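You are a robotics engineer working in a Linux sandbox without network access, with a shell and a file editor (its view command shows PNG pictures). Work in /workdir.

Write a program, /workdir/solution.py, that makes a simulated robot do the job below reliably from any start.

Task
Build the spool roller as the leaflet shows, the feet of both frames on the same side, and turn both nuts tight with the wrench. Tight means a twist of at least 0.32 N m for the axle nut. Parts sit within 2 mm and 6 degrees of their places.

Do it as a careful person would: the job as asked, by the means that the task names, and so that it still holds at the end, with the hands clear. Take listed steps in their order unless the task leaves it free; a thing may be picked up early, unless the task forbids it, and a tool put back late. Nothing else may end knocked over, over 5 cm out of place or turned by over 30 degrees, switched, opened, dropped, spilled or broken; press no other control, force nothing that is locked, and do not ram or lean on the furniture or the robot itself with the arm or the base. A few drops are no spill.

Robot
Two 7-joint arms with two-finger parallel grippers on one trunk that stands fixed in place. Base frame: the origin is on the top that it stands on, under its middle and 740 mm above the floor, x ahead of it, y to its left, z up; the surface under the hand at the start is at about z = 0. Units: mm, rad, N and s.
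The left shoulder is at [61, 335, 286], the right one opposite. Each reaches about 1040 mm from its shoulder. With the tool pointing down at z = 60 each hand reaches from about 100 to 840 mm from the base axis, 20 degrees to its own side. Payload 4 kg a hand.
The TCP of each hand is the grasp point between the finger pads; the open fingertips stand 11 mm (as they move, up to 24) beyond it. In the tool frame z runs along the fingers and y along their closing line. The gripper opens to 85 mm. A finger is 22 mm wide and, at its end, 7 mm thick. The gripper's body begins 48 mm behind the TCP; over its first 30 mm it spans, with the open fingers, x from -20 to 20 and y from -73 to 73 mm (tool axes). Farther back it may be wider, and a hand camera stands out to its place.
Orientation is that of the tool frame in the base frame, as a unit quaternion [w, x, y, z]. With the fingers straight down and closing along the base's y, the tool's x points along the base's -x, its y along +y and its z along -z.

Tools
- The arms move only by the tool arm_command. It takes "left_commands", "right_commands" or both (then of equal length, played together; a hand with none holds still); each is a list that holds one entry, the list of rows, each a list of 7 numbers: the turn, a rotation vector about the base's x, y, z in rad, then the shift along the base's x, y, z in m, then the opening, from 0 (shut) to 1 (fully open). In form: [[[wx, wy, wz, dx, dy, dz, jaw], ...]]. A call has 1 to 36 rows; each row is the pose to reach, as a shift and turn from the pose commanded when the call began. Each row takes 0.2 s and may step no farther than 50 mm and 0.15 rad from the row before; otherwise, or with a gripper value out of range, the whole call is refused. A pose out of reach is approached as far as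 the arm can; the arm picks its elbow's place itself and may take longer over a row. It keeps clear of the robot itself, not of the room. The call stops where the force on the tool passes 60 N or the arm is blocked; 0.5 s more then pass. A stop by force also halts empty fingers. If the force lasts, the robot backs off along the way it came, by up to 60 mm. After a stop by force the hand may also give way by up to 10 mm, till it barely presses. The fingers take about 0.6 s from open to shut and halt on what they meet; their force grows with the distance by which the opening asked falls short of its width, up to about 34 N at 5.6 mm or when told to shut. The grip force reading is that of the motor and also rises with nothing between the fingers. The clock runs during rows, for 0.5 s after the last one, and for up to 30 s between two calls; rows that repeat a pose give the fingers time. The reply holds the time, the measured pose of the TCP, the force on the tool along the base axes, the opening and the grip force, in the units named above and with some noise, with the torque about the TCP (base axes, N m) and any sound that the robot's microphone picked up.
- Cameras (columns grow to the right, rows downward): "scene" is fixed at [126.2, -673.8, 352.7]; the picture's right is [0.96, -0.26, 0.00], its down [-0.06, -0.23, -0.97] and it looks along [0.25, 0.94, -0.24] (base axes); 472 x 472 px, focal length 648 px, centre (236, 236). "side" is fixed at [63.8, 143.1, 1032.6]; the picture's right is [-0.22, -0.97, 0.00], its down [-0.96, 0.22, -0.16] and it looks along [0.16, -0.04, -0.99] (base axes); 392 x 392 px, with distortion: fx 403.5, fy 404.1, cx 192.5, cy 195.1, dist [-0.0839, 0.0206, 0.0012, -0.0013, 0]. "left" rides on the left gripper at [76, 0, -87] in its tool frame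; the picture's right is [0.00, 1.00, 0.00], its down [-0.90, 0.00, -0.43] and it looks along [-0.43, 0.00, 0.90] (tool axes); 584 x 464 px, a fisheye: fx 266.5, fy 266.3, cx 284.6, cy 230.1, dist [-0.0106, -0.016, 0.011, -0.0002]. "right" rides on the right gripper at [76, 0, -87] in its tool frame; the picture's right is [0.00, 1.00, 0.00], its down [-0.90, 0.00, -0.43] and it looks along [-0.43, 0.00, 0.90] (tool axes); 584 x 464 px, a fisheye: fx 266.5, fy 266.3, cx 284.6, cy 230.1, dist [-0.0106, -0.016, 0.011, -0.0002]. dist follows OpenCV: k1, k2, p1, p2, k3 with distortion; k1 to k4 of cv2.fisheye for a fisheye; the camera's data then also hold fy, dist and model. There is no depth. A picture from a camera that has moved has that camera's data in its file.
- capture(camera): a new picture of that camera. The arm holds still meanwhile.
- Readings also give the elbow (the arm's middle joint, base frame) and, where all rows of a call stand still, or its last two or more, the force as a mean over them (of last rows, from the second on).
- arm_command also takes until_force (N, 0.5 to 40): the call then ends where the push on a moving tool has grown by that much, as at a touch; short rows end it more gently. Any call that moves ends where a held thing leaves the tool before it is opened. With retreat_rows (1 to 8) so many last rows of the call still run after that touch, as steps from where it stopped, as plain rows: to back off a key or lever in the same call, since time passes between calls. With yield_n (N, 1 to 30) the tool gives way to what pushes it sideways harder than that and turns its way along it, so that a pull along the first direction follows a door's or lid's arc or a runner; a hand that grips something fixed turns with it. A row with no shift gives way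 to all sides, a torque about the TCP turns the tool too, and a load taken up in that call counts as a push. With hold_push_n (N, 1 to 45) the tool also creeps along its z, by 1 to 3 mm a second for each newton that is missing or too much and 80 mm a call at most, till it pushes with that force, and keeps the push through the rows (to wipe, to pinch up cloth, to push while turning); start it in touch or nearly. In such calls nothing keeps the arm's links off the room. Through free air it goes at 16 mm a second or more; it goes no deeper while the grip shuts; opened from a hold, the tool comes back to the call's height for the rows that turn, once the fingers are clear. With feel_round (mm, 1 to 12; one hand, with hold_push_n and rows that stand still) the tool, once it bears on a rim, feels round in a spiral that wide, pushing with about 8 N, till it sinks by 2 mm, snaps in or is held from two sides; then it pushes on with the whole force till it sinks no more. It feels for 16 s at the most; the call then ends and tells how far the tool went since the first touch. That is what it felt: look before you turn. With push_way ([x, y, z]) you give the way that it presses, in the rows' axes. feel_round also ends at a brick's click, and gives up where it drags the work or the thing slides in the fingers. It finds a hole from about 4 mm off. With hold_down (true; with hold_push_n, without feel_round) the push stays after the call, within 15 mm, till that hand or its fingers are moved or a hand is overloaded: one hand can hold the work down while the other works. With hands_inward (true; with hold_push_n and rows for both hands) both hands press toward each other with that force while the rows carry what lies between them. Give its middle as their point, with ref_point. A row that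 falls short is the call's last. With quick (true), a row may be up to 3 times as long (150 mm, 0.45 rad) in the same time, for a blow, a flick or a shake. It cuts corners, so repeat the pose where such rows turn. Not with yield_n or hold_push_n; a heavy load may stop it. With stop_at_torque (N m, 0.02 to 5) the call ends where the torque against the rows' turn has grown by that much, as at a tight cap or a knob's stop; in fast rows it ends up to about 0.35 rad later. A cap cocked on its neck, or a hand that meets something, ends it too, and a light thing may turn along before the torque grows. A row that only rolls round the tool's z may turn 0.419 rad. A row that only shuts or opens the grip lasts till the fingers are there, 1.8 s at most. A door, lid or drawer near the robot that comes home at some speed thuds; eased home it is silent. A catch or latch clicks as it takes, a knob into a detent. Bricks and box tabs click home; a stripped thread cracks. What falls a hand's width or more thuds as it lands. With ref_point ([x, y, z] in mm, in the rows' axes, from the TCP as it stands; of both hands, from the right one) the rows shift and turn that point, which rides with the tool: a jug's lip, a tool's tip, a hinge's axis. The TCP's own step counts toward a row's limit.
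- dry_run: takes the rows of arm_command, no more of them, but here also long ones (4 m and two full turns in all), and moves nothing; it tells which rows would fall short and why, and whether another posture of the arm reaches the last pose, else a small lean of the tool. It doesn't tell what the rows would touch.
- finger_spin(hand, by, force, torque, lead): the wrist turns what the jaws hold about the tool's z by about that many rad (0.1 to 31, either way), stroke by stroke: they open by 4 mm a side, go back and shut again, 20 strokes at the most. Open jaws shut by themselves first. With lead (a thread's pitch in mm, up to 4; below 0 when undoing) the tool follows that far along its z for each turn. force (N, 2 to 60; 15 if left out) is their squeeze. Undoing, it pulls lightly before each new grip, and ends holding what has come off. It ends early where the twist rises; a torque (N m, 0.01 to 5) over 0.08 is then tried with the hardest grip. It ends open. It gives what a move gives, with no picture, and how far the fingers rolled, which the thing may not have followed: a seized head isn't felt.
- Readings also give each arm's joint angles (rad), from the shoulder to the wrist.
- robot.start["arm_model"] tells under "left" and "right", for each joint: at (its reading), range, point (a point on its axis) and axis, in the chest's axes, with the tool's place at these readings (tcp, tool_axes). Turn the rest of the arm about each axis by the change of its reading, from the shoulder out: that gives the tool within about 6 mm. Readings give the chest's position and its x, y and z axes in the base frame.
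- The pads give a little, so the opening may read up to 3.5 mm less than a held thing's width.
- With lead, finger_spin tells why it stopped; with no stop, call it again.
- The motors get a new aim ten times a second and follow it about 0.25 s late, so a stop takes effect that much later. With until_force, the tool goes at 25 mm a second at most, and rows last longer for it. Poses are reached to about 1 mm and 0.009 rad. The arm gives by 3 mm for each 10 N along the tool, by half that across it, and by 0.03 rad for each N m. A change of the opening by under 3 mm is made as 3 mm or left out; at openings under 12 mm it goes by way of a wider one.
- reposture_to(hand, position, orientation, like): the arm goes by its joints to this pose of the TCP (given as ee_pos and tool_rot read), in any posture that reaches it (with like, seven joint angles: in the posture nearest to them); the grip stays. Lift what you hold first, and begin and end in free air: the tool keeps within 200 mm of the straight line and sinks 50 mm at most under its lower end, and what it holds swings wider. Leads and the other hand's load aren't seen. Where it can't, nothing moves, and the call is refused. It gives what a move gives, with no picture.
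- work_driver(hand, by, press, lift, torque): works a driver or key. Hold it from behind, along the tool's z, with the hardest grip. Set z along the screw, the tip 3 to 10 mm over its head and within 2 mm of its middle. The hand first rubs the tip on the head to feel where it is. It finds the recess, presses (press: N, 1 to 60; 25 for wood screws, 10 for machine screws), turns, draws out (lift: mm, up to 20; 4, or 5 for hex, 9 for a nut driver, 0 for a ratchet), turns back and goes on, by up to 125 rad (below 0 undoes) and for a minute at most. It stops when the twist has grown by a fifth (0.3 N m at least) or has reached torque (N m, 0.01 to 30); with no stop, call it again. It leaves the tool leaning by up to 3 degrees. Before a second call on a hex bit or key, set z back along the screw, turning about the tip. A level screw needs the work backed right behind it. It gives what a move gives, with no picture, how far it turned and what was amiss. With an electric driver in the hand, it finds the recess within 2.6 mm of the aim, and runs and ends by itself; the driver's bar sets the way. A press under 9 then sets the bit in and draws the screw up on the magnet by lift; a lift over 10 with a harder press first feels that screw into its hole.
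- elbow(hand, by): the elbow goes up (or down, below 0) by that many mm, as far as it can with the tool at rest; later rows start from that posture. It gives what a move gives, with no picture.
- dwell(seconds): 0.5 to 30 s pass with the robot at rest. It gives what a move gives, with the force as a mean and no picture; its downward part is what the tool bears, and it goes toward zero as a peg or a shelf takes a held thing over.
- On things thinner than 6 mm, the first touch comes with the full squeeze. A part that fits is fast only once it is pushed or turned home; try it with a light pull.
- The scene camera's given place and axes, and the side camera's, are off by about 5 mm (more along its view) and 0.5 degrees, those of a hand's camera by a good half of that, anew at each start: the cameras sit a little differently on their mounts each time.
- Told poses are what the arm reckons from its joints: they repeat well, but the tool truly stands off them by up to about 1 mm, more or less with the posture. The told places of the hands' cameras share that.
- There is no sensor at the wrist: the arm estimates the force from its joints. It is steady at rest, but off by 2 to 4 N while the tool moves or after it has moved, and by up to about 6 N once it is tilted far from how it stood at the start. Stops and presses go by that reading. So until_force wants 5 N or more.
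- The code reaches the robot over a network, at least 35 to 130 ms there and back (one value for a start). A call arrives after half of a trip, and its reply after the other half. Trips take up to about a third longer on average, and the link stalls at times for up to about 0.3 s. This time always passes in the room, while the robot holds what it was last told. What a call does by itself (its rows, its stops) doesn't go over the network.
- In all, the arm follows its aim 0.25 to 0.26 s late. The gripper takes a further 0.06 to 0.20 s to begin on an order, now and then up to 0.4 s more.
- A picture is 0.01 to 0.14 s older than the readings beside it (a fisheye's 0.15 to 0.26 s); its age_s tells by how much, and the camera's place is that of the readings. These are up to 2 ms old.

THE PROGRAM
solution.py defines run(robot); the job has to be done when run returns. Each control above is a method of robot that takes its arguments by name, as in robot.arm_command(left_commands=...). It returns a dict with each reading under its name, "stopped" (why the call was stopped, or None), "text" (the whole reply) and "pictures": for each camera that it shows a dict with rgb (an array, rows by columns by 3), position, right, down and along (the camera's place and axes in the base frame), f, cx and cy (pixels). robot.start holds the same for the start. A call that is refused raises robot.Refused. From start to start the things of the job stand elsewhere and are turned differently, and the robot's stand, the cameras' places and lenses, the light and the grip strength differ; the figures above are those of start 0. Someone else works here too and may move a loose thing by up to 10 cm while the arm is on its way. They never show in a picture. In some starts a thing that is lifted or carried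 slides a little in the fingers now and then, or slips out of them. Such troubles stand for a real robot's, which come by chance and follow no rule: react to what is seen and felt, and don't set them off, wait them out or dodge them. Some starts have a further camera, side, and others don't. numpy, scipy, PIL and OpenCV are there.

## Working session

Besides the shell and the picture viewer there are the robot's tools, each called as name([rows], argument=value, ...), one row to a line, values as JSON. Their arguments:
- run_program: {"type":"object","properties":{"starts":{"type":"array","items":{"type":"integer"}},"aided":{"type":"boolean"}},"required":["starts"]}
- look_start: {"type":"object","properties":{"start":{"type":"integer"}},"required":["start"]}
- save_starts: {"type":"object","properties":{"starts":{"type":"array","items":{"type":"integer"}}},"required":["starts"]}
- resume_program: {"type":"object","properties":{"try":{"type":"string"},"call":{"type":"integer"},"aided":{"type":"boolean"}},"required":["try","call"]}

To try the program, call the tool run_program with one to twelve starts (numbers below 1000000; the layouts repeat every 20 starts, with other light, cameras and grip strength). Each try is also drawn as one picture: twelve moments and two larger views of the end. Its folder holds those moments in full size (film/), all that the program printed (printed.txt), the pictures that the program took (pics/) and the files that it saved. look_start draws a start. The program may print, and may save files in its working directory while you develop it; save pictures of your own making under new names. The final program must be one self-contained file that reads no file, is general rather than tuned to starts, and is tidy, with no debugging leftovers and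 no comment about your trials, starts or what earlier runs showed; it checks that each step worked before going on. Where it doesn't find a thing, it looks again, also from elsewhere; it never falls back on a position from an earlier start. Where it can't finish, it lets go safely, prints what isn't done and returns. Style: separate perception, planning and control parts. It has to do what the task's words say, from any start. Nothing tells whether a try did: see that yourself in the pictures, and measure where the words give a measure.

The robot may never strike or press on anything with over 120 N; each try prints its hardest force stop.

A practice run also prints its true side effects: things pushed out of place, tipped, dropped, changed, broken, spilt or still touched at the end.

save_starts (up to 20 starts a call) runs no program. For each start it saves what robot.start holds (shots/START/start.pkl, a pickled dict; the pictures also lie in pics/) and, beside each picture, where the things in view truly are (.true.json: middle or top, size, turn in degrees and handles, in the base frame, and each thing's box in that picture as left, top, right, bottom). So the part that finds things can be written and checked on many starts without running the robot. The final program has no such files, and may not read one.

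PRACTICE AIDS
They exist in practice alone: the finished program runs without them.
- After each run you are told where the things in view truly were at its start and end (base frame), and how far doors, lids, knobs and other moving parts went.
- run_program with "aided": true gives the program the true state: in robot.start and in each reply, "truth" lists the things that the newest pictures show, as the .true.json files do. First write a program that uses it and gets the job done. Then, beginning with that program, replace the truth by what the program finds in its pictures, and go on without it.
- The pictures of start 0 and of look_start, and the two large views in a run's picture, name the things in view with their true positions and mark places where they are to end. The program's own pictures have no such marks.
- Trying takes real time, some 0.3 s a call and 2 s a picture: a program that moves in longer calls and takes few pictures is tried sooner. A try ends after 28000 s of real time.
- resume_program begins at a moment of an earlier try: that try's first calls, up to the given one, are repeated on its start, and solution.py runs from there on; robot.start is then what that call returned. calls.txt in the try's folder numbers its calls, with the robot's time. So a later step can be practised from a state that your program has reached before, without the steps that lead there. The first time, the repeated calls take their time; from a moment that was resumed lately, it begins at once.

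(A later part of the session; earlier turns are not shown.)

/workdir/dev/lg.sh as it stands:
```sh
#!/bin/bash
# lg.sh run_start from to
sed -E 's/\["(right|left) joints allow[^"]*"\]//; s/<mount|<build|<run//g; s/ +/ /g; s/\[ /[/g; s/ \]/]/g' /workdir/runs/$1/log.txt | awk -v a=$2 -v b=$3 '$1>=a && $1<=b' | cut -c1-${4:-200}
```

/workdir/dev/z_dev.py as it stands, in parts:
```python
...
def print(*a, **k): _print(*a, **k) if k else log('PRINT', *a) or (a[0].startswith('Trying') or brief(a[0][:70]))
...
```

run_program(starts=[140,141,142,143,144,145,146,147,148,149,150,151], aided=true)

```text
start 140: the program ran to its end; ended at 1013 s after 571 calls; force stops 0; side effects: none; picture: runs/011_start140/film.png
truly, at the start (base frame, mm): axle spacer middle [191.0, 289.0, 6.0], turned 90.0 degrees; axle spacer middle [209.0, 186.0, 18.0], turned 121.0 degrees; skate bearing middle [290.0, 378.0, 23.0], turned -90.0 degrees; skate bearing middle [290.0, 328.0, 23.0], turned -90.0 degrees; flanged roller middle [346.0, 262.0, 48.0], turned -43.0 degrees; axle spacer middle [190.0, 319.0, 6.0], turned 89.0 degrees; axle spacer middle [240.0, 161.0, 18.0], turned 140.0 degrees; skate bearing middle [290.0, 278.0, 23.0], turned -90.0 degrees; skate bearing middle [290.0, 228.0, 23.0], turned -90.0 degrees; flanged roller middle [353.0, 96.0, 48.0], turned -175.0 degrees; side frame middle [371.0, -90.0, 28.0], turned -90.0 degrees; axle nut middle [305.0, -40.0, 25.0], turned -90.0 degrees; axle nut middle [305.0, -95.0, 25.0], turned -90.0 degrees; axle frame middle [296.0, 110.0, 70.0], turned -90.0 degrees; roller leaflet middle [558.0, 167.0, 133.0], turned -84.0 degrees; roller kit board middle [305.0, 110.0, 13.0], turned -90.0 degrees
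truly, at the end (base frame, mm): axle spacer middle [305.0, 160.0, 104.0], turned -135.0 degrees; axle spacer middle [305.0, 59.0, 26.0], turned 125.0 degrees; skate bearing middle [305.0, 60.0, 96.0], turned -90.0 degrees; skate bearing middle [305.0, 160.0, 96.0], turned -104.0 degrees; flanged roller middle [305.0, 60.0, 65.0], turned -43.0 degrees; axle spacer middle [305.0, 60.0, 104.0], turned 165.0 degrees; axle spacer middle [305.0, 160.0, 26.0], turned 159.0 degrees; skate bearing middle [305.0, 60.0, 33.0], turned -91.0 degrees; skate bearing middle [305.0, 160.0, 33.0], turned -74.0 degrees; flanged roller middle [305.0, 160.0, 65.0], turned 171.0 degrees; side frame middle [296.0, 110.0, 112.0], turned -90.0 degrees; axle nut middle [305.0, 160.0, 120.0], turned 142.0 degrees; axle nut middle [305.0, 60.0, 122.0], turned 90.0 degrees; spanner middle [238.0, -85.0, 28.0], turned -90.0 degrees; axle frame middle [296.0, 110.0, 70.0], turned -90.0 degrees; roller kit board middle [305.0, 110.0, 13.0], turned -90.0 degrees
found14 |rspac h-0.2 |rspac HAND1.5 h1.2 |rbear h91.0 f0.2 |rbear h92.5 f0.3 |rroll h0.0 f0.2 |rroll h0.0 f0.0 |rbear/8 h27.9 f0.1 |rbear/16 h27.3 f-0.1 |rspac* |rspac* |rspac* |rspac h1.0 |rspac* |rspac* |rspac h0.5 |rside h0.8 |rnut h4.6 snug17.1 h4.2 [the nut is not down on the frame] h4.1 snug3.0 h3.0 [the nut is not down on the frame] h3.0 snug7.0 h-0.1 |rnut h7.5 snug9.4 h12.4 [the nut is not down on the frame] h12.2 snug0.1 h12.4 [the nut is not down on the frame] h12.4 snug6.8 h2.0 |rspan [the fingers missed the spanner] |rspan [the fingers missed the spanner] ABORT t=1013 wall=3695

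start 141: the program ran to its end; ended at 1037 s after 601 calls; force stops 0; side effects: none; picture: runs/011_start141/film.png
truly, at the start (base frame, mm): axle spacer middle [139.0, 53.0, 6.0], turned 89.0 degrees; axle spacer middle [238.0, 359.0, 4.0], turned -46.0 degrees; skate bearing middle [240.0, 278.0, 23.0], turned -90.0 degrees; skate bearing middle [240.0, 228.0, 23.0], turned -90.0 degrees; flanged roller middle [298.0, 284.0, 48.0], turned -46.0 degrees; axle spacer middle [192.0, -42.0, 18.0], turned 154.0 degrees; axle spacer middle [174.0, -11.0, 18.0], turned -19.0 degrees; skate bearing middle [240.0, 178.0, 23.0], turned -90.0 degrees; skate bearing middle [240.0, 128.0, 23.0], turned -90.0 degrees; flanged roller middle [337.0, -64.0, 48.0], turned -14.0 degrees; side frame middle [321.0, -190.0, 28.0], turned -90.0 degrees; axle nut middle [255.0, -140.0, 25.0], turned -90.0 degrees; axle nut middle [255.0, -195.0, 25.0], turned -90.0 degrees; roller leaflet middle [504.0, -71.0, 133.0], turned -92.0 degrees; axle frame middle [246.0, 10.0, 70.0], turned -90.0 degrees; spanner middle [187.0, -185.0, 28.0], turned -90.0 degrees
truly, at the end (base frame, mm): axle spacer middle [255.0, -41.0, 26.0], turned -131.0 degrees; axle spacer middle [256.0, -40.0, 104.0], turned -79.0 degrees; skate bearing middle [255.0, -41.0, 96.0], turned -120.0 degrees; skate bearing middle [255.0, 59.0, 96.0], turned -120.0 degrees; flanged roller middle [255.0, -40.0, 65.0], turned -75.0 degrees; axle spacer middle [256.0, 59.0, 104.0], turned 94.0 degrees; axle spacer middle [256.0, 60.0, 26.0], turned -45.0 degrees; skate bearing middle [255.0, -41.0, 33.0], turned -105.0 degrees; skate bearing middle [255.0, 60.0, 33.0], turned -104.0 degrees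; flanged roller middle [255.0, 60.0, 65.0], turned -14.0 degrees; side frame middle [247.0, 10.0, 111.0], turned -90.0 degrees; axle nut middle [255.0, 60.0, 123.0], turned 128.0 degrees; axle nut middle [255.0, -40.0, 127.0], turned 137.0 degrees; axle frame middle [246.0, 10.0, 70.0], turned -90.0 degrees; roller kit board middle [255.0, 10.0, 13.0], turned -90.0 degrees
found14 |rspac h0.8 |rspac* |rspac* |rspac* |rspac PROBEa1.3 h1.3 |rbear h92.6 f-1.2 |rbear h92.2 f-0.9 |rroll h-0.8 f-1.1 |rroll h1.0 f-0.9 |rbear h22.4 f-0.9 |rbear h29.0 f-1.0 |rspac h0.5 |rspac/8 h6.7 f-1.4 |rside HAND1.8 h0.8 |rnut snug0.6 h2.5 snug5.6 h5.7 [the nut is not down on the frame] h5.8 snug2.7 h4.9 [the nut is not down on the frame] h5.1 snug1.6 h6.3 [the nut is not down on the frame] h6.2 snug0.6 h- h- h2.8 [the nut is not down on the frame] h- h4.8 snug5.2 h3.5 [the nut is not down on the frame] h3.7 snug0.2 h2.0 |lnut h- h- h- [no nut was found] ABORT t=1037 wall=2655

start 142: the program ran to its end; ended at 691 s after 428 calls; force stops 0; side effects: none; picture: runs/011_start142/film.png
truly, at the start (base frame, mm): axle spacer middle [237.0, -15.0, 18.0], turned 179.0 degrees; axle spacer middle [188.0, -18.0, 4.0], turned 135.0 degrees; skate bearing middle [290.0, 178.0, 23.0], turned -90.0 degrees; skate bearing middle [290.0, 128.0, 23.0], turned -90.0 degrees; flanged roller middle [383.0, -106.0, 48.0], turned 142.0 degrees; axle spacer middle [250.0, -167.0, 18.0], turned 110.0 degrees; axle spacer middle [356.0, 215.0, 6.0], turned 0.0 degrees; skate bearing middle [290.0, 78.0, 23.0], turned -90.0 degrees; skate bearing middle [290.0, 28.0, 23.0], turned -90.0 degrees; flanged roller middle [392.0, 89.0, 48.0], turned -61.0 degrees; side frame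 middle [371.0, -290.0, 28.0], turned -90.0 degrees; axle nut middle [305.0, -240.0, 25.0], turned -90.0 degrees; axle nut middle [305.0, -295.0, 25.0], turned -90.0 degrees; roller leaflet middle [549.0, -185.0, 133.0], turned -95.0 degrees; axle frame middle [296.0, -90.0, 70.0], turned -90.0 degrees; roller kit board middle [305.0, -90.0, 13.0], turned -90.0 degrees
truly, at the end (base frame, mm): axle spacer middle [306.0, -140.0, 26.0], turned 104.0 degrees; skate bearing middle [305.0, -140.0, 96.0], turned -120.0 degrees; skate bearing middle [306.0, -40.0, 96.0], turned -106.0 degrees; flanged roller middle [305.0, -40.0, 65.0], turned 142.0 degrees; axle spacer middle [306.0, -140.0, 104.0], turned 77.0 degrees; skate bearing middle [305.0, -140.0, 33.0], turned -107.0 degrees; skate bearing middle [305.0, -40.0, 33.0], turned -106.0 degrees; flanged roller middle [305.0, -140.0, 65.0], turned -77.0 degrees; side frame middle [296.0, -90.0, 111.0], turned -90.0 degrees; axle nut middle [305.0, -40.0, 126.0], turned 164.0 degrees; axle nut middle [305.0, -295.0, 25.0], turned -90.0 degrees; axle frame middle [296.0, -90.0, 70.0], turned -90.0 degrees; roller kit board middle [305.0, -90.0, 13.0], turned -90.0 degrees; roller leaflet middle [549.0, -185.0, 133.0], turned -95.0 degrees; spanner middle [237.0, -285.0, 28.0], turned -90.0 degrees
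found14 |rspac h0.4 |rspac h-0.8 |rbear h92.0 f-0.9 |rbear h91.0 f-0.7 |rroll h0.1 f-1.1 |rroll h-0.9 f-0.8 |rbear h28.5 f-1.1 |rbear h26.8 f-0.8 |lspac h0.2 |lspac* [the fingers missed the spacer] |lspac* |lspac h1.3 |lside/8 HAND1.9 h1.6 |lnut snug0.2 h7.5 snug0.1 h7.8 [the nut is not down on the frame] h8.0 snug0.1 h8.0 [the nut is not down on the frame] h8.2 snug3.3 h- h- h5.3 [the nut is not down on the frame] h4.8 snug0.2 h7.1 [the nut is not down on the frame] h7.2 snug0.5 h6.6 [the nut is not down on the frame] ABORT t=691 wall=1563

start 143: the program ran to its end; ended at 838 s after 534 calls; force stops 0; side effects: none; picture: runs/011_start143/film.png
truly, at the start (base frame, mm): axle spacer middle [343.0, 367.0, 4.0], turned 148.0 degrees; axle spacer middle [158.0, 142.0, 18.0], turned -43.0 degrees; skate bearing middle [240.0, 328.0, 23.0], turned -90.0 degrees; skate bearing middle [240.0, 278.0, 23.0], turned -90.0 degrees; flanged roller middle [352.0, 95.0, 48.0], turned 59.0 degrees; axle spacer middle [152.0, -54.0, 18.0], turned -70.0 degrees; axle spacer middle [151.0, 57.0, 18.0], turned 41.0 degrees; skate bearing middle [240.0, 228.0, 23.0], turned -90.0 degrees; skate bearing middle [240.0, 178.0, 23.0], turned -90.0 degrees; flanged roller middle [401.0, 183.0, 17.0], turned 91.0 degrees; side frame middle [321.0, -140.0, 28.0], turned -90.0 degrees; axle nut middle [255.0, -90.0, 25.0], turned -90.0 degrees; axle nut middle [255.0, -145.0, 25.0], turned -90.0 degrees; roller leaflet middle [539.0, 123.0, 133.0], turned -88.0 degrees; axle frame middle [246.0, 60.0, 70.0], turned -90.0 degrees; roller kit board middle [255.0, 60.0, 13.0], turned -90.0 degrees
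truly, at the end (base frame, mm): axle spacer middle [256.0, 9.0, 104.0], turned 159.0 degrees; axle spacer middle [255.0, 10.0, 26.0], turned -55.0 degrees; skate bearing middle [255.0, 10.0, 96.0], turned -105.0 degrees; skate bearing middle [255.0, 110.0, 96.0], turned -105.0 degrees; flanged roller middle [255.0, 109.0, 65.0], turned 59.0 degrees; axle spacer middle [256.0, 109.0, 104.0], turned -75.0 degrees; axle spacer middle [255.0, 109.0, 26.0], turned 45.0 degrees; skate bearing middle [255.0, 10.0, 33.0], turned -104.0 degrees; skate bearing middle [255.0, 110.0, 33.0], turned -91.0 degrees; flanged roller middle [255.0, 10.0, 65.0], turned 31.0 degrees; side frame middle [246.0, 59.0, 111.0], turned -90.0 degrees; axle nut middle [255.0, 109.0, 122.0], turned -80.0 degrees; axle nut middle [255.0, 9.0, 123.0], turned 115.0 degrees; axle frame middle [246.0, 59.0, 70.0], turned -90.0 degrees; roller kit board middle [255.0, 60.0, 13.0], turned -90.0 degrees; spanner middle [187.0, -135.0, 28.0], turned -90.0 degrees
found14 |rspac h1.2 |rspac h1.0 |rbear h87.9 f-0.2 |rbear h87.1 f-0.8 |rroll h-1.1 f-0.3 |rroll*/48 |rroll HAND2.9 h-1.0 f-0.4 |rbear h24.9 f-0.4 |rbear h27.9 f-0.5 |rspac h5.6 f-0.5 |rspac/16 h2.9 f-0.9 |rside h0.5 |rnut snug1.5 h5.4 snug0.2 h- h- h7.6 [the nut is not down on the frame] h7.4 snug7.3 h4.3 [the nut is not down on the frame] h4.5 snug4.0 h3.8 [the nut is not down on the frame] h3.7 snug3.4 h4.9 [the nut is not down on the frame] h4.4 snug3.7 h1.8 |lnut h- h- h7.6 snug9.2 h6.1 [the nut is not down on the frame] h5.8 snug7.1 h4.0 [the nut is not down on the frame] ABORT t=838 wall=3136

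start 144: the program ran to its end; ended at 966 s after 634 calls; force stops 0; side effects: none; picture: runs/011_start144/film.png
truly, at the start (base frame, mm): axle spacer middle [358.0, 217.0, 4.0], turned -31.0 degrees; axle spacer middle [252.0, 0.0, 18.0], turned 68.0 degrees; skate bearing middle [290.0, 178.0, 23.0], turned -90.0 degrees; skate bearing middle [290.0, 128.0, 23.0], turned -90.0 degrees; flanged roller middle [379.0, 101.0, 48.0], turned -126.0 degrees; axle spacer middle [187.0, 108.0, 4.0], turned -19.0 degrees; axle spacer middle [186.0, 189.0, 4.0], turned -127.0 degrees; skate bearing middle [290.0, 78.0, 23.0], turned -90.0 degrees; skate bearing middle [290.0, 28.0, 23.0], turned -90.0 degrees; flanged roller middle [371.0, -144.0, 48.0], turned 125.0 degrees; side frame middle [371.0, -290.0, 28.0], turned -90.0 degrees; axle nut middle [305.0, -240.0, 25.0], turned -90.0 degrees; axle nut middle [305.0, -295.0, 25.0], turned -90.0 degrees; roller leaflet middle [563.0, -211.0, 133.0], turned -98.0 degrees; axle frame middle [296.0, -90.0, 70.0], turned -90.0 degrees; roller kit board middle [305.0, -90.0, 13.0], turned -90.0 degrees
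truly, at the end (base frame, mm): axle spacer middle [306.0, -40.0, 26.0], turned 53.0 degrees; skate bearing middle [305.0, -140.0, 96.0], turned -119.0 degrees; skate bearing middle [305.0, -40.0, 96.0], turned -89.0 degrees; flanged roller middle [305.0, -140.0, 65.0], turned -110.0 degrees; skate bearing middle [305.0, -140.0, 33.0], turned -106.0 degrees; skate bearing middle [305.0, -40.0, 33.0], turned -90.0 degrees; flanged roller middle [305.0, -40.0, 65.0], turned 125.0 degrees; side frame middle [296.0, -90.0, 111.0], turned -90.0 degrees; axle nut middle [305.0, -40.0, 126.0], turned 24.0 degrees; axle nut middle [305.0, -295.0, 25.0], turned -90.0 degrees; axle frame middle [296.0, -90.0, 70.0], turned -90.0 degrees; roller kit board middle [305.0, -90.0, 13.0], turned -90.0 degrees; spanner middle [237.0, -285.0, 28.0], turned -90.0 degrees; roller leaflet middle [563.0, -211.0, 133.0], turned -98.0 degrees
found14 |rspac h0.9 |rspac h-0.4 |rbear h91.8 f-0.8 |rbear h81.7 f-0.2 |lroll [the roller does not go on the bearing] h- h- h- MOVED(15) |lroll [the roller does not go on the bearing] h- h- h- |lroll [the roller does not go on the bearing] h- h- h- MOVED(None) |lroll h-0.9 f0.2 |lroll h-0.3 f0.1 |lbear h22.6 f-0.1 |lbear/-8 h23.7 f-0.3 [found no way to take the spacer] |lspac PROBEa1.3 h-0.1 |rspac [the fingers missed the spacer] |rspac/8 h-0.4 |rside h0.9 |lnut snug0.9 h6.3 snug4.6 h6.4 [the nut is not down on the frame] ABORT t=966 wall=2678

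start 145: the program ran to its end; ended at 1741 s after 982 calls; force stops 0; side effects: none; picture: runs/011_start145/film.png
truly, at the start (base frame, mm): axle spacer middle [255.0, 257.0, 18.0], turned -79.0 degrees; axle spacer middle [241.0, -28.0, 18.0], turned -2.0 degrees; skate bearing middle [290.0, 278.0, 23.0], turned -90.0 degrees; skate bearing middle [290.0, 228.0, 23.0], turned -90.0 degrees; flanged roller middle [449.0, 118.0, 17.0], turned -91.0 degrees; axle spacer middle [175.0, -98.0, 4.0], turned -114.0 degrees; axle spacer middle [231.0, -78.0, 18.0], turned -167.0 degrees; skate bearing middle [290.0, 178.0, 23.0], turned -90.0 degrees; skate bearing middle [290.0, 128.0, 23.0], turned -90.0 degrees; flanged roller middle [402.0, -64.0, 48.0], turned -175.0 degrees; side frame middle [371.0, -190.0, 28.0], turned -90.0 degrees; axle nut middle [305.0, -140.0, 25.0], turned -90.0 degrees; axle nut middle [305.0, -195.0, 25.0], turned -90.0 degrees; roller leaflet middle [583.0, 25.0, 133.0], turned -91.0 degrees; axle frame middle [296.0, 10.0, 70.0], turned -90.0 degrees; roller kit board middle [305.0, 10.0, 13.0], turned -90.0 degrees
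truly, at the end (base frame, mm): axle spacer middle [306.0, -40.0, 104.0], turned -104.0 degrees; skate bearing middle [306.0, -40.0, 96.0], turned -119.0 degrees; skate bearing middle [304.0, 60.0, 96.0], turned -105.0 degrees; flanged roller middle [305.0, -40.0, 65.0], turned -180.0 degrees; skate bearing middle [305.0, -40.0, 33.0], turned -134.0 degrees; skate bearing middle [304.0, 60.0, 33.0], turned -90.0 degrees; flanged roller middle [304.0, 60.0, 65.0], turned -174.0 degrees; side frame middle [296.0, 10.0, 111.0], turned -89.0 degrees; axle nut middle [304.0, 60.0, 125.0], turned 122.0 degrees; axle nut middle [306.0, -40.0, 127.0], turned -79.0 degrees; spanner middle [237.0, -185.0, 28.0], turned -90.0 degrees; axle frame middle [296.0, 10.0, 70.0], turned -89.0 degrees; roller kit board middle [305.0, 10.0, 13.0], turned -90.0 degrees; teal t-shirt middle [292.0, -483.0, 44.0], its own corners (two of the hem, then the upper outer ends) [[301.0, -577.0, 3.0], [273.0, -473.0, 2.0], [421.0, -564.0, 12.0], [233.0, -552.0, 1.0]], the middle of its top edge [325.0, -373.0, 5.0], 12% lying open; roller leaflet middle [583.0, 25.0, 133.0], turned -91.0 degrees
found14 |rspac h0.4 |rspac h-0.5 |rbear h91.6 f-0.5 |rbear HAND1.6 h83.4 f-0.6 |rroll h-0.5 f-0.5 |rroll*/-36 |rroll h-0.0 f-0.6 |rbear h29.4 f-0.7 |rbear h29.9 f-0.5 |rspac/-8 h- h6.1 f-0.9 |rspac PROBEa1.3 h- h6.3 f-0.7 |rside h-0.1 |rnut snug0.1 h- h- h- |rnut [the nut does not go on the axle] h- h3.3 snug3.6 h6.6 [the nut is not down on the frame] h5.3 snug0.5 h2.6 [the nut is not down on the frame] h4.9 snug0.1 h- h- h7.0 [the nut is not down on the frame] h6.8 snug3.6 h2.3 |rnut snug0.0 h- h- h- MOVED(None) MOVED(None) MOVED(None) MOVED(None) MOVED(None) MOVED(None) [the nut could not be taken] MOVED(None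) MOVED(None) MOVED(None) MOVED(None) MOVED(None) MOVED(None) [the nut could not be taken] ABORT t=1741 wall=3599

start 146: the program ran to its end; ended at 798 s after 491 calls; force stops 0; side effects: none; picture: runs/011_start146/film.png
truly, at the start (base frame, mm): axle spacer middle [172.0, -98.0, 18.0], turned 147.0 degrees; axle spacer middle [183.0, -51.0, 18.0], turned 23.0 degrees; skate bearing middle [240.0, 178.0, 23.0], turned -90.0 degrees; skate bearing middle [240.0, 128.0, 23.0], turned -90.0 degrees; flanged roller middle [388.0, 175.0, 34.0], turned 28.0 degrees; axle spacer middle [150.0, -168.0, 18.0], turned -178.0 degrees; axle spacer middle [200.0, -14.0, 18.0], turned -23.0 degrees; skate bearing middle [240.0, 78.0, 23.0], turned -90.0 degrees; skate bearing middle [240.0, 28.0, 23.0], turned -90.0 degrees; flanged roller middle [306.0, -163.0, 48.0], turned 17.0 degrees; side frame middle [321.0, -290.0, 28.0], turned -90.0 degrees; axle nut middle [255.0, -240.0, 25.0], turned -90.0 degrees; axle nut middle [255.0, -295.0, 25.0], turned -90.0 degrees; roller leaflet middle [536.0, -69.0, 133.0], turned -88.0 degrees; teal t-shirt middle [242.0, -583.0, 44.0], its own corners (two of the hem, then the upper outer ends) [[250.0, -677.0, 3.0], [223.0, -573.0, 2.0], [371.0, -664.0, 12.0], [183.0, -652.0, 1.0]], the middle of its top edge [275.0, -473.0, 5.0], 12% lying open; spanner middle [187.0, -285.0, 28.0], turned -90.0 degrees
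truly, at the end (base frame, mm): axle spacer middle [255.0, -41.0, 104.0], turned 158.0 degrees; axle spacer middle [255.0, -41.0, 26.0], turned 45.0 degrees; skate bearing middle [255.0, -141.0, 96.0], turned -120.0 degrees; skate bearing middle [255.0, -41.0, 96.0], turned -105.0 degrees; flanged roller middle [255.0, -141.0, 65.0], turned -16.0 degrees; axle spacer middle [255.0, -141.0, 104.0], turned -162.0 degrees; axle spacer middle [255.0, -141.0, 26.0], turned -49.0 degrees; skate bearing middle [255.0, -141.0, 33.0], turned -121.0 degrees; skate bearing middle [254.0, -41.0, 33.0], turned -89.0 degrees; flanged roller middle [254.0, -41.0, 65.0], turned 61.0 degrees; side frame middle [246.0, -91.0, 111.0], turned -90.0 degrees; axle nut middle [255.0, -41.0, 122.0], turned 128.0 degrees; axle nut middle [255.0, -141.0, 124.0], turned -107.0 degrees; axle frame middle [246.0, -91.0, 70.0], turned -90.0 degrees; roller kit board middle [255.0, -90.0, 13.0], turned -90.0 degrees; spanner middle [187.0, -285.0, 28.0], turned -90.0 degrees
found14 |rspac h0.1 |rspac HAND1.5 h0.9 |rbear h90.3 f-0.1 |rbear h84.0 [found no way to reach the part on the axle] |rroll h29.3 f-0.2 |lroll h-0.7 f-0.2 |lroll h-0.7 f-0.1 |lbear/-8 h29.7 f-0.4 |lbear/-8 h27.6 f0.0 |lspac PROBEa1.3 h1.2 |lspac h0.4 |lside h-0.3 |lnut h3.0 snug12.6 h3.6 [the nut is not down on the frame] h3.6 snug0.1 h4.4 [the nut is not down on the frame] h4.4 snug0.2 h4.4 [the nut is not down on the frame] h4.7 snug6.5 h1.6 |lnut h- h- h7.5 snug8.6 h5.3 [the nut is not down on the frame] h5.5 snug3.2 h4.7 [the nut is not down on the frame] ABORT t=798 wall=2922

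start 147: the program ran to its end; ended at 713 s after 437 calls; force stops 0; side effects: none; picture: runs/011_start147/film.png
truly, at the start (base frame, mm): axle spacer middle [309.0, 345.0, 18.0], turned -71.0 degrees; axle spacer middle [189.0, 341.0, 18.0], turned 157.0 degrees; skate bearing middle [240.0, 328.0, 23.0], turned -90.0 degrees; skate bearing middle [240.0, 278.0, 23.0], turned -90.0 degrees; flanged roller middle [398.0, 50.0, 23.0], turned 124.0 degrees; axle spacer middle [176.0, -40.0, 18.0], turned 128.0 degrees; axle spacer middle [168.0, -72.0, 18.0], turned 92.0 degrees; skate bearing middle [240.0, 228.0, 23.0], turned -90.0 degrees; skate bearing middle [240.0, 178.0, 23.0], turned -90.0 degrees; flanged roller middle [335.0, 213.0, 48.0], turned -66.0 degrees; side frame middle [321.0, -140.0, 28.0], turned -90.0 degrees; axle nut middle [255.0, -90.0, 25.0], turned -90.0 degrees; axle nut middle [255.0, -145.0, 25.0], turned -90.0 degrees; roller leaflet middle [527.0, 75.0, 133.0], turned -90.0 degrees; axle frame middle [246.0, 60.0, 70.0], turned -90.0 degrees; roller kit board middle [255.0, 60.0, 13.0], turned -90.0 degrees
truly, at the end (base frame, mm): axle spacer middle [255.0, 110.0, 104.0], turned 144.0 degrees; skate bearing middle [255.0, 10.0, 96.0], turned -105.0 degrees; skate bearing middle [254.0, 111.0, 96.0], turned -90.0 degrees; flanged roller middle [255.0, 10.0, 65.0], turned -61.0 degrees; axle spacer middle [254.0, 110.0, 26.0], turned -176.0 degrees; axle spacer middle [255.0, 10.0, 26.0], turned 120.0 degrees; skate bearing middle [254.0, 10.0, 33.0], turned -104.0 degrees; skate bearing middle [255.0, 110.0, 33.0], turned -91.0 degrees; flanged roller middle [255.0, 110.0, 65.0], turned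 -66.0 degrees; side frame middle [246.0, 60.0, 111.0], turned -90.0 degrees; axle nut middle [255.0, 110.0, 123.0], turned 179.0 degrees; axle nut middle [255.0, -145.0, 25.0], turned -90.0 degrees; axle frame middle [246.0, 60.0, 70.0], turned -90.0 degrees; roller kit board middle [255.0, 60.0, 13.0], turned -90.0 degrees; roller leaflet middle [527.0, 75.0, 133.0], turned -89.0 degrees; spanner middle [187.0, -135.0, 28.0], turned -90.0 degrees
found14 |rspac h0.7 |rspac/-8 h0.5 |rbear h87.0 f-0.1 |rbear h84.3 f-0.1 |rroll*/-36 [the fingers missed the roller] |rroll h-0.2 f-0.4 |rroll*/-36 [the fingers missed the roller] |rroll*/12 |rroll*/-30 |rroll h-0.5 f-0.4 |rbear h29.1 f-0.3 |rbear h27.4 f-0.5 |rspac h0.7 |rspac/8 h4.3 f-0.8 |rside h1.8 |rnut snug0.0 h- h14.5 snug4.7 h7.4 [the nut is not down on the frame] h7.3 snug10.2 h4.7 [the nut is not down on the frame] h4.7 snug0.0 h3.5 [the nut is not down on the frame] h3.5 snug0.6 h2.5 [the nut is not down on the frame] ABORT t=713 wall=2338

start 148: the program ran to its end; ended at 718 s after 447 calls; force stops 0; side effects: none; picture: runs/011_start148/film.png
truly, at the start (base frame, mm): axle spacer middle [218.0, 368.0, 4.0], turned -11.0 degrees; axle spacer middle [284.0, 369.0, 4.0], turned 128.0 degrees; skate bearing middle [240.0, 328.0, 23.0], turned -90.0 degrees; skate bearing middle [240.0, 278.0, 23.0], turned -90.0 degrees; flanged roller middle [401.0, 290.0, 17.0], turned 94.0 degrees; axle spacer middle [202.0, 220.0, 18.0], turned 50.0 degrees; axle spacer middle [182.0, -3.0, 18.0], turned -99.0 degrees; skate bearing middle [240.0, 228.0, 23.0], turned -90.0 degrees; skate bearing middle [240.0, 178.0, 23.0], turned -90.0 degrees; flanged roller middle [310.0, 164.0,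 48.0], turned 66.0 degrees; side frame middle [321.0, -140.0, 28.0], turned -90.0 degrees; axle nut middle [255.0, -90.0, 25.0], turned -90.0 degrees; axle nut middle [255.0, -145.0, 25.0], turned -90.0 degrees; roller leaflet middle [504.0, 11.0, 133.0], turned -96.0 degrees; axle frame middle [246.0, 60.0, 70.0], turned -90.0 degrees; roller kit board middle [255.0, 60.0, 13.0], turned -90.0 degrees
truly, at the end (base frame, mm): axle spacer middle [255.0, 109.0, 104.0], turned -26.0 degrees; axle spacer middle [256.0, 10.0, 104.0], turned 121.0 degrees; skate bearing middle [256.0, 10.0, 96.0], turned -104.0 degrees; skate bearing middle [255.0, 110.0, 96.0], turned -90.0 degrees; flanged roller middle [255.0, 10.0, 65.0], turned 121.0 degrees; axle spacer middle [256.0, 10.0, 26.0], turned 60.0 degrees; axle spacer middle [255.0, 110.0, 26.0], turned -81.0 degrees; skate bearing middle [255.0, 10.0, 33.0], turned -119.0 degrees; skate bearing middle [255.0, 110.0, 33.0], turned -90.0 degrees; flanged roller middle [255.0, 110.0, 65.0], turned 66.0 degrees; side frame middle [246.0, 60.0, 111.0], turned -90.0 degrees; axle nut middle [255.0, 110.0, 125.0], turned -3.0 degrees; axle nut middle [255.0, -145.0, 25.0], turned -90.0 degrees; axle frame middle [246.0, 60.0, 70.0], turned -90.0 degrees; roller kit board middle [255.0, 60.0, 13.0], turned -90.0 degrees; roller leaflet middle [504.0, 11.0, 133.0], turned -96.0 degrees
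found14 |rspac h0.2 |rspac h1.0 |rbear h92.2 f-0.6 |rbear h84.4 f-0.6 |rroll h-1.3 f-0.9 |rroll*/48 |rroll h-1.2 f-0.8 |rbear h26.9 f-0.7 |rbear h29.6 f-0.6 |rspac/8 h5.1 f-0.9 |rspac/8 HAND2.2 PROBEa1.3 h4.6 f-0.8 |rside h0.6 |rnut h4.1 snug6.1 h6.8 [the nut is not down on the frame] h6.8 snug0.1 h- h- h5.8 [the nut is not down on the frame] h5.9 snug4.5 h4.4 [the nut is not down on the frame] h4.1 snug0.0 h- h- h4.8 [the nut is not down on the frame] h4.8 snug0.1 h- h- h4.8 [the nut is not down on the frame] h4.7 snug0.0 h- h- h4.7 [the nut is not down on the frame] ABORT t=718 wall=1916

start 149: the program ran to its end; ended at 1011 s after 608 calls; force stops 0; side effects: none; picture: runs/011_start149/film.png
truly, at the start (base frame, mm): axle spacer middle [220.0, -85.0, 18.0], turned -20.0 degrees; axle spacer middle [231.0, 34.0, 18.0], turned 124.0 degrees; skate bearing middle [290.0, 178.0, 23.0], turned -90.0 degrees; skate bearing middle [290.0, 128.0, 23.0], turned -90.0 degrees; flanged roller middle [409.0, 72.0, 48.0], turned -112.0 degrees; axle spacer middle [206.0, -28.0, 18.0], turned -133.0 degrees; axle spacer middle [185.0, 204.0, 6.0], turned 110.0 degrees; skate bearing middle [290.0, 78.0, 23.0], turned -90.0 degrees; skate bearing middle [290.0, 28.0, 23.0], turned -90.0 degrees; flanged roller middle [410.0, -88.0, 48.0], turned -61.0 degrees; side frame middle [371.0, -290.0, 28.0], turned -90.0 degrees; axle nut middle [305.0, -240.0, 25.0], turned -90.0 degrees; axle nut middle [305.0, -295.0, 25.0], turned -90.0 degrees; roller leaflet middle [579.0, -166.0, 133.0], turned -97.0 degrees; spanner middle [237.0, -285.0, 28.0], turned -90.0 degrees; axle frame middle [296.0, -90.0, 70.0], turned -90.0 degrees
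truly, at the end (base frame, mm): skate bearing middle [304.0, -140.0, 96.0], turned -135.0 degrees; skate bearing middle [305.0, -40.0, 96.0], turned -121.0 degrees; flanged roller middle [305.0, -40.0, 65.0], turned -129.0 degrees; axle spacer middle [305.0, -140.0, 104.0], turned -136.0 degrees; skate bearing middle [304.0, -140.0, 33.0], turned -120.0 degrees; skate bearing middle [305.0, -40.0, 33.0], turned -120.0 degrees; flanged roller middle [304.0, -140.0, 65.0], turned -77.0 degrees; side frame middle [296.0, -90.0, 111.0], turned -91.0 degrees; axle nut middle [304.0, -140.0, 122.0], turned -83.0 degrees; spanner middle [238.0, -284.0, 28.0], turned -89.0 degrees; axle frame middle [296.0, -90.0, 70.0], turned -91.0 degrees; roller kit board middle [305.0, -90.0, 13.0], turned -90.0 degrees; roller leaflet middle [579.0, -166.0, 133.0], turned -97.0 degrees; teal t-shirt middle [292.0, -583.0, 44.0], its own corners (two of the hem, then the upper outer ends) [[300.0, -677.0, 3.0], [273.0, -573.0, 2.0], [421.0, -664.0, 12.0], [233.0, -652.0, 1.0]], the middle of its top edge [325.0, -473.0, 5.0], 12% lying open
found14 |rspac h1.1 |rspac h0.3 |rbear h87.3 f0.1 |rbear h94.0 f-0.4 MOVED(None) |rroll HAND1.5 h-0.0 f-0.1 |rroll h0.8 f-0.3 |rbear h21.0 f-0.2 |rbear h19.7 f-0.4 |rspac HAND1.6 PROBEa1.3 h- h0.9 |rspac* |rspac* |rspac HAND2.0 h-0.4 |rside h-0.5 |lnut h- h- h- |lnut HAND2.3 [the nut does not go on the axle] h5.6 snug8.4 h5.6 [the nut is not down on the frame] h5.9 snug2.7 h4.1 [the nut is not down on the frame] h4.2 snug6.0 h2.3 |lnut PROBEa1.3 h- h- h7.3 snug14.6 h4.4 [the nut is not down on the frame] h4.5 snug6.4 h1.7 |lspan [the fingers missed the spanner] |lspan [the fingers missed the spanner] ABORT t=1011 wall=3709

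start 150: the program ran to its end; ended at 1317 s after 755 calls; force stops 0; side effects: none; picture: runs/011_start150/film.png
truly, at the start (base frame, mm): axle spacer middle [227.0, -3.0, 18.0], turned 179.0 degrees; axle spacer middle [282.0, 279.0, 7.0], turned -146.0 degrees; skate bearing middle [290.0, 228.0, 23.0], turned -90.0 degrees; skate bearing middle [290.0, 178.0, 23.0], turned -90.0 degrees; flanged roller middle [472.0, 184.0, 18.0], turned -98.0 degrees; axle spacer middle [185.0, 131.0, 4.0], turned -136.0 degrees; axle spacer middle [186.0, 177.0, 4.0], turned 95.0 degrees; skate bearing middle [290.0, 128.0, 23.0], turned -90.0 degrees; skate bearing middle [290.0, 78.0, 23.0], turned -90.0 degrees; flanged roller middle [393.0, -3.0, 48.0], turned -84.0 degrees; side frame middle [371.0, -240.0, 28.0], turned -90.0 degrees; axle nut middle [305.0, -190.0, 25.0], turned -90.0 degrees; axle nut middle [305.0, -245.0, 25.0], turned -90.0 degrees; roller leaflet middle [557.0, -58.0, 133.0], turned -93.0 degrees; axle frame middle [296.0, -40.0, 70.0], turned -90.0 degrees; roller kit board middle [305.0, -40.0, 13.0], turned -90.0 degrees
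truly, at the end (base frame, mm): axle spacer middle [282.0, 279.0, 7.0], turned -146.0 degrees; skate bearing middle [303.0, -92.0, 126.0], turned -118.0 degrees; skate bearing middle [305.0, 9.0, 96.0], turned -105.0 degrees; flanged roller middle [305.0, -91.0, 65.0], turned -88.0 degrees; axle spacer middle [186.0, 177.0, 4.0], turned 95.0 degrees; skate bearing middle [305.0, -91.0, 33.0], turned -106.0 degrees; skate bearing middle [305.0, 10.0, 33.0], turned -91.0 degrees; flanged roller middle [305.0, 9.0, 65.0], turned -100.0 degrees; side frame middle [371.0, -240.0, 28.0], turned -90.0 degrees; axle nut middle [305.0, -190.0, 25.0], turned -90.0 degrees; axle nut middle [305.0, -245.0, 25.0], turned -90.0 degrees; teal t-shirt middle [292.0, -533.0, 44.0], its own corners (two of the hem, then the upper outer ends) [[300.0, -627.0, 3.0], [273.0, -523.0, 2.0], [421.0, -614.0, 12.0], [233.0, -602.0, 1.0]], the middle of its top edge [325.0, -423.0, 5.0], 12% lying open; spanner middle [237.0, -235.0, 28.0], turned -90.0 degrees; axle frame middle [296.0, -40.0, 70.0], turned -90.0 degrees; roller kit board middle [305.0, -40.0, 13.0], turned -90.0 degrees; roller leaflet middle [557.0, -58.0, 133.0], turned -93.0 degrees
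found14 |rspac h0.4 |rspac PROBEa1.3 h-0.7 |rbear h90.5 f0.2 |rbear h91.0 f0.0 |rroll h-0.4 f0.4 |rroll*/48 |rroll h-0.5 f0.1 |rbear h22.3 f0.1 |rbear h- h- h- [no bearing was found] [no bearing was found] MOVED(None) [no bearing was found] [no bearing was found] [no bearing was found] [no bearing was found] ABORT t=1317 wall=1853

start 151: the program ran to its end; ended at 1052 s after 640 calls; force stops 0; side effects: none; picture: runs/011_start151/film.png
truly, at the start (base frame, mm): axle spacer middle [233.0, 49.0, 4.0], turned 141.0 degrees; axle spacer middle [637.0, -65.0, 18.0], turned 31.0 degrees; skate bearing middle [272.0, -60.0, 23.0], turned 0.0 degrees; skate bearing middle [322.0, -60.0, 23.0], turned 0.0 degrees; flanged roller middle [417.0, 101.0, 18.0], turned 0.0 degrees; axle spacer middle [233.0, -56.0, 4.0], turned -155.0 degrees; axle spacer middle [592.0, -105.0, 18.0], turned -75.0 degrees; skate bearing middle [372.0, -60.0, 23.0], turned 0.0 degrees; skate bearing middle [422.0, -60.0, 23.0], turned 0.0 degrees; flanged roller middle [627.0, 23.0, 48.0], turned -137.0 degrees; side frame middle [740.0, 21.0, 28.0], turned 0.0 degrees; axle nut middle [690.0, -45.0, 25.0], turned 0.0 degrees; axle nut middle [745.0, -45.0, 25.0], turned 0.0 degrees; axle frame middle [540.0, -54.0, 70.0], turned 0.0 degrees; roller kit board middle [540.0, -45.0, 13.0], turned 0.0 degrees; roller leaflet middle [582.0, 232.0, 133.0], turned 0.0 degrees
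truly, at the end (base frame, mm): axle spacer middle [489.0, -45.0, 104.0], turned 84.0 degrees; axle spacer middle [589.0, -45.0, 104.0], turned 31.0 degrees; skate bearing middle [590.0, -45.0, 96.0], turned -30.0 degrees; skate bearing middle [489.0, -45.0, 96.0], turned -15.0 degrees; flanged roller middle [589.0, -45.0, 65.0], turned 60.0 degrees; axle spacer middle [590.0, -45.0, 26.0], turned -155.0 degrees; axle spacer middle [490.0, -45.0, 26.0], turned -90.0 degrees; skate bearing middle [590.0, -45.0, 33.0], turned 0.0 degrees; skate bearing middle [490.0, -45.0, 33.0], turned 0.0 degrees; flanged roller middle [490.0, -45.0, 65.0], turned -137.0 degrees; side frame middle [540.0, -54.0, 111.0], turned 0.0 degrees; axle nut middle [490.0, -45.0, 124.0], turned -70.0 degrees; axle nut middle [394.0, 5.0, 17.0], turned -15.0 degrees; axle frame middle [540.0, -54.0, 70.0], turned 0.0 degrees; roller kit board middle [540.0, -45.0, 13.0], turned 0.0 degrees; spanner middle [735.0, -113.0, 28.0], turned 0.0 degrees
found14 |rspac h0.3 |rspac [the fingers missed the spacer] |rspac h0.7 |rbear h86.6 f-0.7 |rbear h90.3 f-0.9 |rroll h-1.7 f-0.6 |rroll*/-36 |rroll h-1.8 f-0.7 |rbear h23.4 f-0.6 |rbear h27.9 f-0.5 |rspac PROBEa1.3 h- h0.8 |rspac h- h1.4 |rside/24 HAND1.7 h-0.9 |rnut PROBEa1.3 h- h- h- |rnut*/16 |rnut HAND2.8 [the nut does not go on the axle] h- h- h- |rnut HAND2.0 [the nut does not go on the axle] h- h- h- |rnut HAND1.9 [the nut does not go on the axle] h7.7 snug11.8 h3.6 [the nut is not down on the frame] h3.7 snug0.2 h5.3 [the nut is not down on the frame] ABORT t=1052 wall=3265
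```

```bash
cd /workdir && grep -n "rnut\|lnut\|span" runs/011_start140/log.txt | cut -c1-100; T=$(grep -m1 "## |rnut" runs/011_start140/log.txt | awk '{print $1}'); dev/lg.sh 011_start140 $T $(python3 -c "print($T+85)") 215
```

```text
46:  50.8 part spanner [238.09  -9.7   28.  ] up s0.58 truth-est [-0.68  0.7   0.  ] tilt 2
518: 653.9 ## |rnut
662: 840.0 ## |rnut
785: 978.5 look_again spanner [237.81  -9.29  28.  ] up s0.72 truth-est [-0.22  0.28  0.  ] tilt 2 m
786: 978.5 ## |rspan
792: 986.2 ## [the fingers missed the spanner]
793: 986.2 PRINT Trying again: the fingers missed the spanner.
803:1005.6 look_again spanner [238.42  -9.4   28.  ] up s0.55 truth-est [-0.12  0.39  0.  ] tilt 2 m
804:1005.6 ## |rspan
810:1013.4 ## [the fingers missed the spanner]
 653.9 r take<fetch<attempt [305.3 -40.5 120.4] y-182.9 t0.1 r105 d [-0.3 -0.1 0.] F [1.8 1.7 1.3] T [-0.12 0.25 0.06] w 22.8 W1514
 653.9 look 53
 653.9 look_again nut [305.56 -40.51 25.25] up s0.76 truth-est [-0.56 0.51 -0.25] tilt 0 moved 0.1
 653.9 ## |rnut
 653.9 grasp Pose(place=array([305.56, -40.51, 46.89]), yaw=np.float64(3.1132747251474044), tilt=np.float64(0.0)) [0. 0. 21.64] 0.4805136710551016
 655.5 r go<pick<take<fetch [306.4 -40.6 120.4] y-181.9 t0.1 r106 d [0.8 -0.1 0.] F [0.4 1.4 1.] T [-0.06 0.03 0.05] w 22.8 W1517
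 659.5 r touch<pick<take<fetch [305.7 -40.3 46.6] y-181.4 t0.0 r100 d [0.1 0.2 -0.3] F [0.4 2.3 1.5] T [-0.16 0. 0.] w 22.8 W1521
 660.8 r nudge<grip<pick<take [305.6 -40.7 46.5] y-181.5 t0.0 r100 d [0. -0.2 -0.4] F [0.5 2. 2.2] T [-0.15 0.04 0.07] w 13.3 W1528
 662.2 r go<rise<pick<take [305.8 -40.5 62.] y-181.5 t0.1 r101 d [0.2 0. -0.5] F [0.5 0.9 0.7] T [-0.02 0.16 -0.01] w 13.3 W1537
 668.5 r travel<hover<thread_on<attempt [313.5 110.4 165.1] y-21.2 t0.0 r239 d [0.3 0.4 0.5] F [1.1 0.4 2.5] T [0.13 0.15 0.06] w 13.3 W1548
 671.2 r travel<hover<thread_on<attempt [306. 160.6 164.7] y30.0 t-0.0 r287 d [-0.1 0.4 0.1] F [0. 1. 0.] T [0. 0.01 0.07] w 13.3 W1553
 672.4 r hover<thread_on<attempt [306.1 160.5 164.9] y30.0 t-0.0 r287 d [-0. 0.3 0.3] F [0. 1.1 0.] T [-0.02 0. 0.07] w 13.3 W1555
 672.4 look 54
 672.4 refit True axle frame [305.85 110.24 17.67] up s0.83 truth-est [-0.85 -0.24 0.33] tilt 0 yaw -90.04
 672.4 in_hand [-0.13 0. 21.35] -> [-0.13 0. 21.35] nut [306.2 160.56 143.55] up s0.76 truth-est [0.8 0.44 -0.55] tilt 0
 673.8 r go<feel_for<thread_on<attempt [306. 159.7 153.7] y30.0 t-0.0 r287 d [0.2 -0.5 0.1] F [-0.3 0.9 0.6] T [0.04 -0.05 0.1] w 13.3 W1558
 675.9 r touch<feel_for<thread_on<attempt [305.4 160.1 148.6] y30.0 t-0.0 r287 d [-0.4 -0.1 3.] F [1.3 0.5 2.1] T [0.11 0.19 0.05] w 13.3 stopped in row 6 (right hand): the force on the tool changed by as much as wa
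 676.7 r nudge<stroke<thread_on<attempt [305.4 160.1 148.6] y30.0 t-0.0 r287 d [0. 0. 1.2] F [1.4 0.3 4.3] T [0.06 0.21 0.05] w 13.3 W1584
 681.6 r spin<stroke<thread_on<attempt [306. 159.6 148.] y-231.4 t-0.3 r103 d [0.6 -0.5 0.6] F [0.9 0.5 2.7] T [0.04 0.21 0.] w 12.7 W1641
 681.6 turned 3.2060000000000004
 683.1 r nudge<grip<release<thread_on [306. 159.6 147.9] y-231.4 t-0.3 r103 d [0.6 -0.5 0.5] F [1.2 0.8 1.8] T [0.03 0.22 0.01] w 22.0 W1652
 684.3 r go<rise<clear_axle<thread_on [306.2 160.6 164.1] y-231.6 t-0.1 r102 d [0.8 0.5 -0.1] F [0.8 0.8 1.3] T [0.01 0.01 0.02] w 22.0 W1653
 685.5 r inspect [306.1 160.5 163.9] y-231.6 t-0.1 r102 d [0.7 0.4 -0.3] F [0.7 0.9 1.3] T [0. -0.01 0.02] w 22.0 W1654
 685.5 look 55
 685.5 refit True axle frame [304.96 109.86 17.67] up s0.79 truth-est [0.04 0.04 0.33] tilt 0 yaw -90.66
 685.5 height nut [305.54 159.85 118.92] up s0.00 truth-est [0.46 0.15 8.08] tilt 0
 685.5 ## h4.6
 691.1 r travel<reach_over_down<send_home [306.1 160.1 164.8] y-71.7 t-0.2 r244 d [0.2 0.2 0.7] F [0.2 2. -0.1] T [-0.27 -0.08 0.04] w 22.0 W1662
 695.0 r travel<reach_over_down<send_home [305.8 159.4 164.7] y29.9 t-0.1 r332 d [0.3 -0.5 0.6] F [-0.2 0.9 1.5] T [0.01 -0.03 0.04] w 22.0 W1666
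 696.2 r go_down<send_home<attempt [305.6 159.8 142.8] y29.9 t-0.1 r332 d [0.1 -0.1 -0.] F [0.4 1.4 1.2] T [-0.1 0.11 0.07] w 22.0 W1670
 697.3 r nudge<grip_down<send_home [305.5 159.9 143.] y29.9 t-0.1 r332 d [-0.1 0.1 0.2] F [0.4 1.3 1.3] T [-0.08 0.13 0.09] w 14.8 W1676
 698.2 r nudge<stroke_down<send_home [305.5 159.9 143.] y29.9 t-0.1 r332 d [-0.1 0.1 1.6] F [0. 0.2 4.8] T [-0.1 0.15 0.09] w 14.8 W1687
 703.8 r spin<stroke_down<send_home [305.4 160. 141.8] y82.9 t-0.1 r62 d [-0.2 0.2 0.4] F [0.5 1.1 0.9] T [-0.15 0.11 0.1] w 12.7 W1756
 703.8 turned 7.91
 705.0 r nudge<grip<release_down [305.5 160. 141.8] y83.0 t-0.1 r62 d [-0.1 0.2 0.4] F [0.8 1.6 0.7] T [-0.16 0.11 0.11] w 22.0 W1770
 708.9 r spin_down<send_home<attempt [306.1 160.5 141.7] y-36.9 t-0.1 r227 d [0.5 0.7 0.3] F [0.9 1.9 1.] T [-0.22 0.1 0.07] w 22.0 W1810
 709.9 r go_down<send_home<attempt [305.6 160.3 142.3] y-37.2 t-0.1 r227 d [0.1 0.4 -0.5] F [0.7 1.3 1.2] T [-0.1 0.06 0.14] w 22.0 W1819
 711.2 r nudge<grip_down<send_home [305.5 160.2 142.3] y-37.2 t-0.2 r227 d [-0.1 0.2 -0.4] F [0.5 0.6 1.4] T [-0.14 0.09 0.13] w 12.7 W1827
 712.1 r nudge<stroke_down<send_home [305.5 160.2 142.3] y-37.2 t-0.2 r227 d [-0.1 0.2 0.6] F [0.3 0.5 3.5] T [-0.18 0.08 0.13] w 12.7 W1836
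 715.6 r spin<stroke_down<send_home [305.6 160. 141.8] y-238.6 t-0.0 r92 d [0. 0. 0.1] F [1.1 1.4 1.] T [-0.17 0.1 0.17] w 12.7 W1880
 715.6 turned 10.264
 716.6 r nudge<grip<release_down [305.5 160. 141.8] y-238.7 t-0.0 r91 d [-0.1 0. 0.1] F [1. 2.1 1.] T [-0.21 0.08 0.16] w 22.0 W1893
 720.8 r spin_down<send_home<attempt [305.4 160.2 141.5] y1.4 t-0.1 r262 d [-0.2 0.2 -0.2] F [1.2 1.5 1.3] T [-0.17 0.21 0.04] w 22.0 W1912
 721.8 r go_down<send_home<attempt [305.3 160.3 143.1] y1.3 t-0.1 r262 d [-0.2 0.4 0.3] F [1.3 1.3 1.4] T [-0.14 0.13 0.05] w 22.0 W1913
 722.9 r nudge<grip_down<send_home [305.3 160.2 143.1] y1.3 t-0.1 r262 d [-0.2 0.2 0.2] F [1.3 0.9 1.4] T [-0.11 0.12 0.04] w 12.7 W1921
 723.7 r nudge<stroke_down<send_home [305.3 160.2 143.1] y1.3 t-0.1 r262 d [-0.2 0.2 1.3] F [1.3 0.6 3.8] T [-0.12 0.13 0.05] w 12.7 W1932
 727.6 r spin<stroke_down<send_home [305. 159.8 142.] y-235.9 t-0.2 r97 d [-0.5 -0.2 0.2] F [0.5 -0.2 2.1] T [-0.16 0.18 0.06] w 12.7 W1984
 727.6 turned 13.145
 728.6 r nudge<grip<release_down [305.1 159.8 142.] y-235.9 t-0.2 r97 d [-0.4 -0.2 0.2] F [0.5 1.2 2.1] T [-0.19 0.11 0.06] w 22.0 W1994
 731.4 r spin_down<send_home<attempt [305.9 159.7 141.6] y-55.5 t0.1 r205 d [0.4 -0.3 -0.2] F [0.7 1.1 1.2] T [-0.06 0.06 0.01] w 22.0 W2007
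 732.5 r go_down<send_home<attempt [305.3 159.5 142.8] y-55.8 t0.1 r205 d [-0.2 -0.4 -0.] F [0.9 1.5 0.9] T [-0.15 0.06 0.11] w 22.0 W2015
 733.7 r nudge<grip_down<send_home [305.3 159.5 142.8] y-55.8 t-0.0 r205 d [-0.2 -0.2 -0.] F [0.4 1.2 1.1] T [-0.14 -0.03 0.13] w 12.7 W2023
 734.5 r nudge<stroke_down<send_home [305.3 159.5 142.8] y-55.8 t-0.0 r205 d [-0.2 -0.2 0.9] F [0.3 0.8 3.4] T [-0.14 -0.04 0.13] w 12.7 W2035
 738.1 r spin<stroke_down<send_home [305.4 159.7 142.4] y-235.4 t-0.1 r98 d [-0.1 -0. 0.5] F [-0.2 2.9 1.4] T [0.03 0.13 0.13] w 12.7 W2084
 738.1 turned 15.014
```

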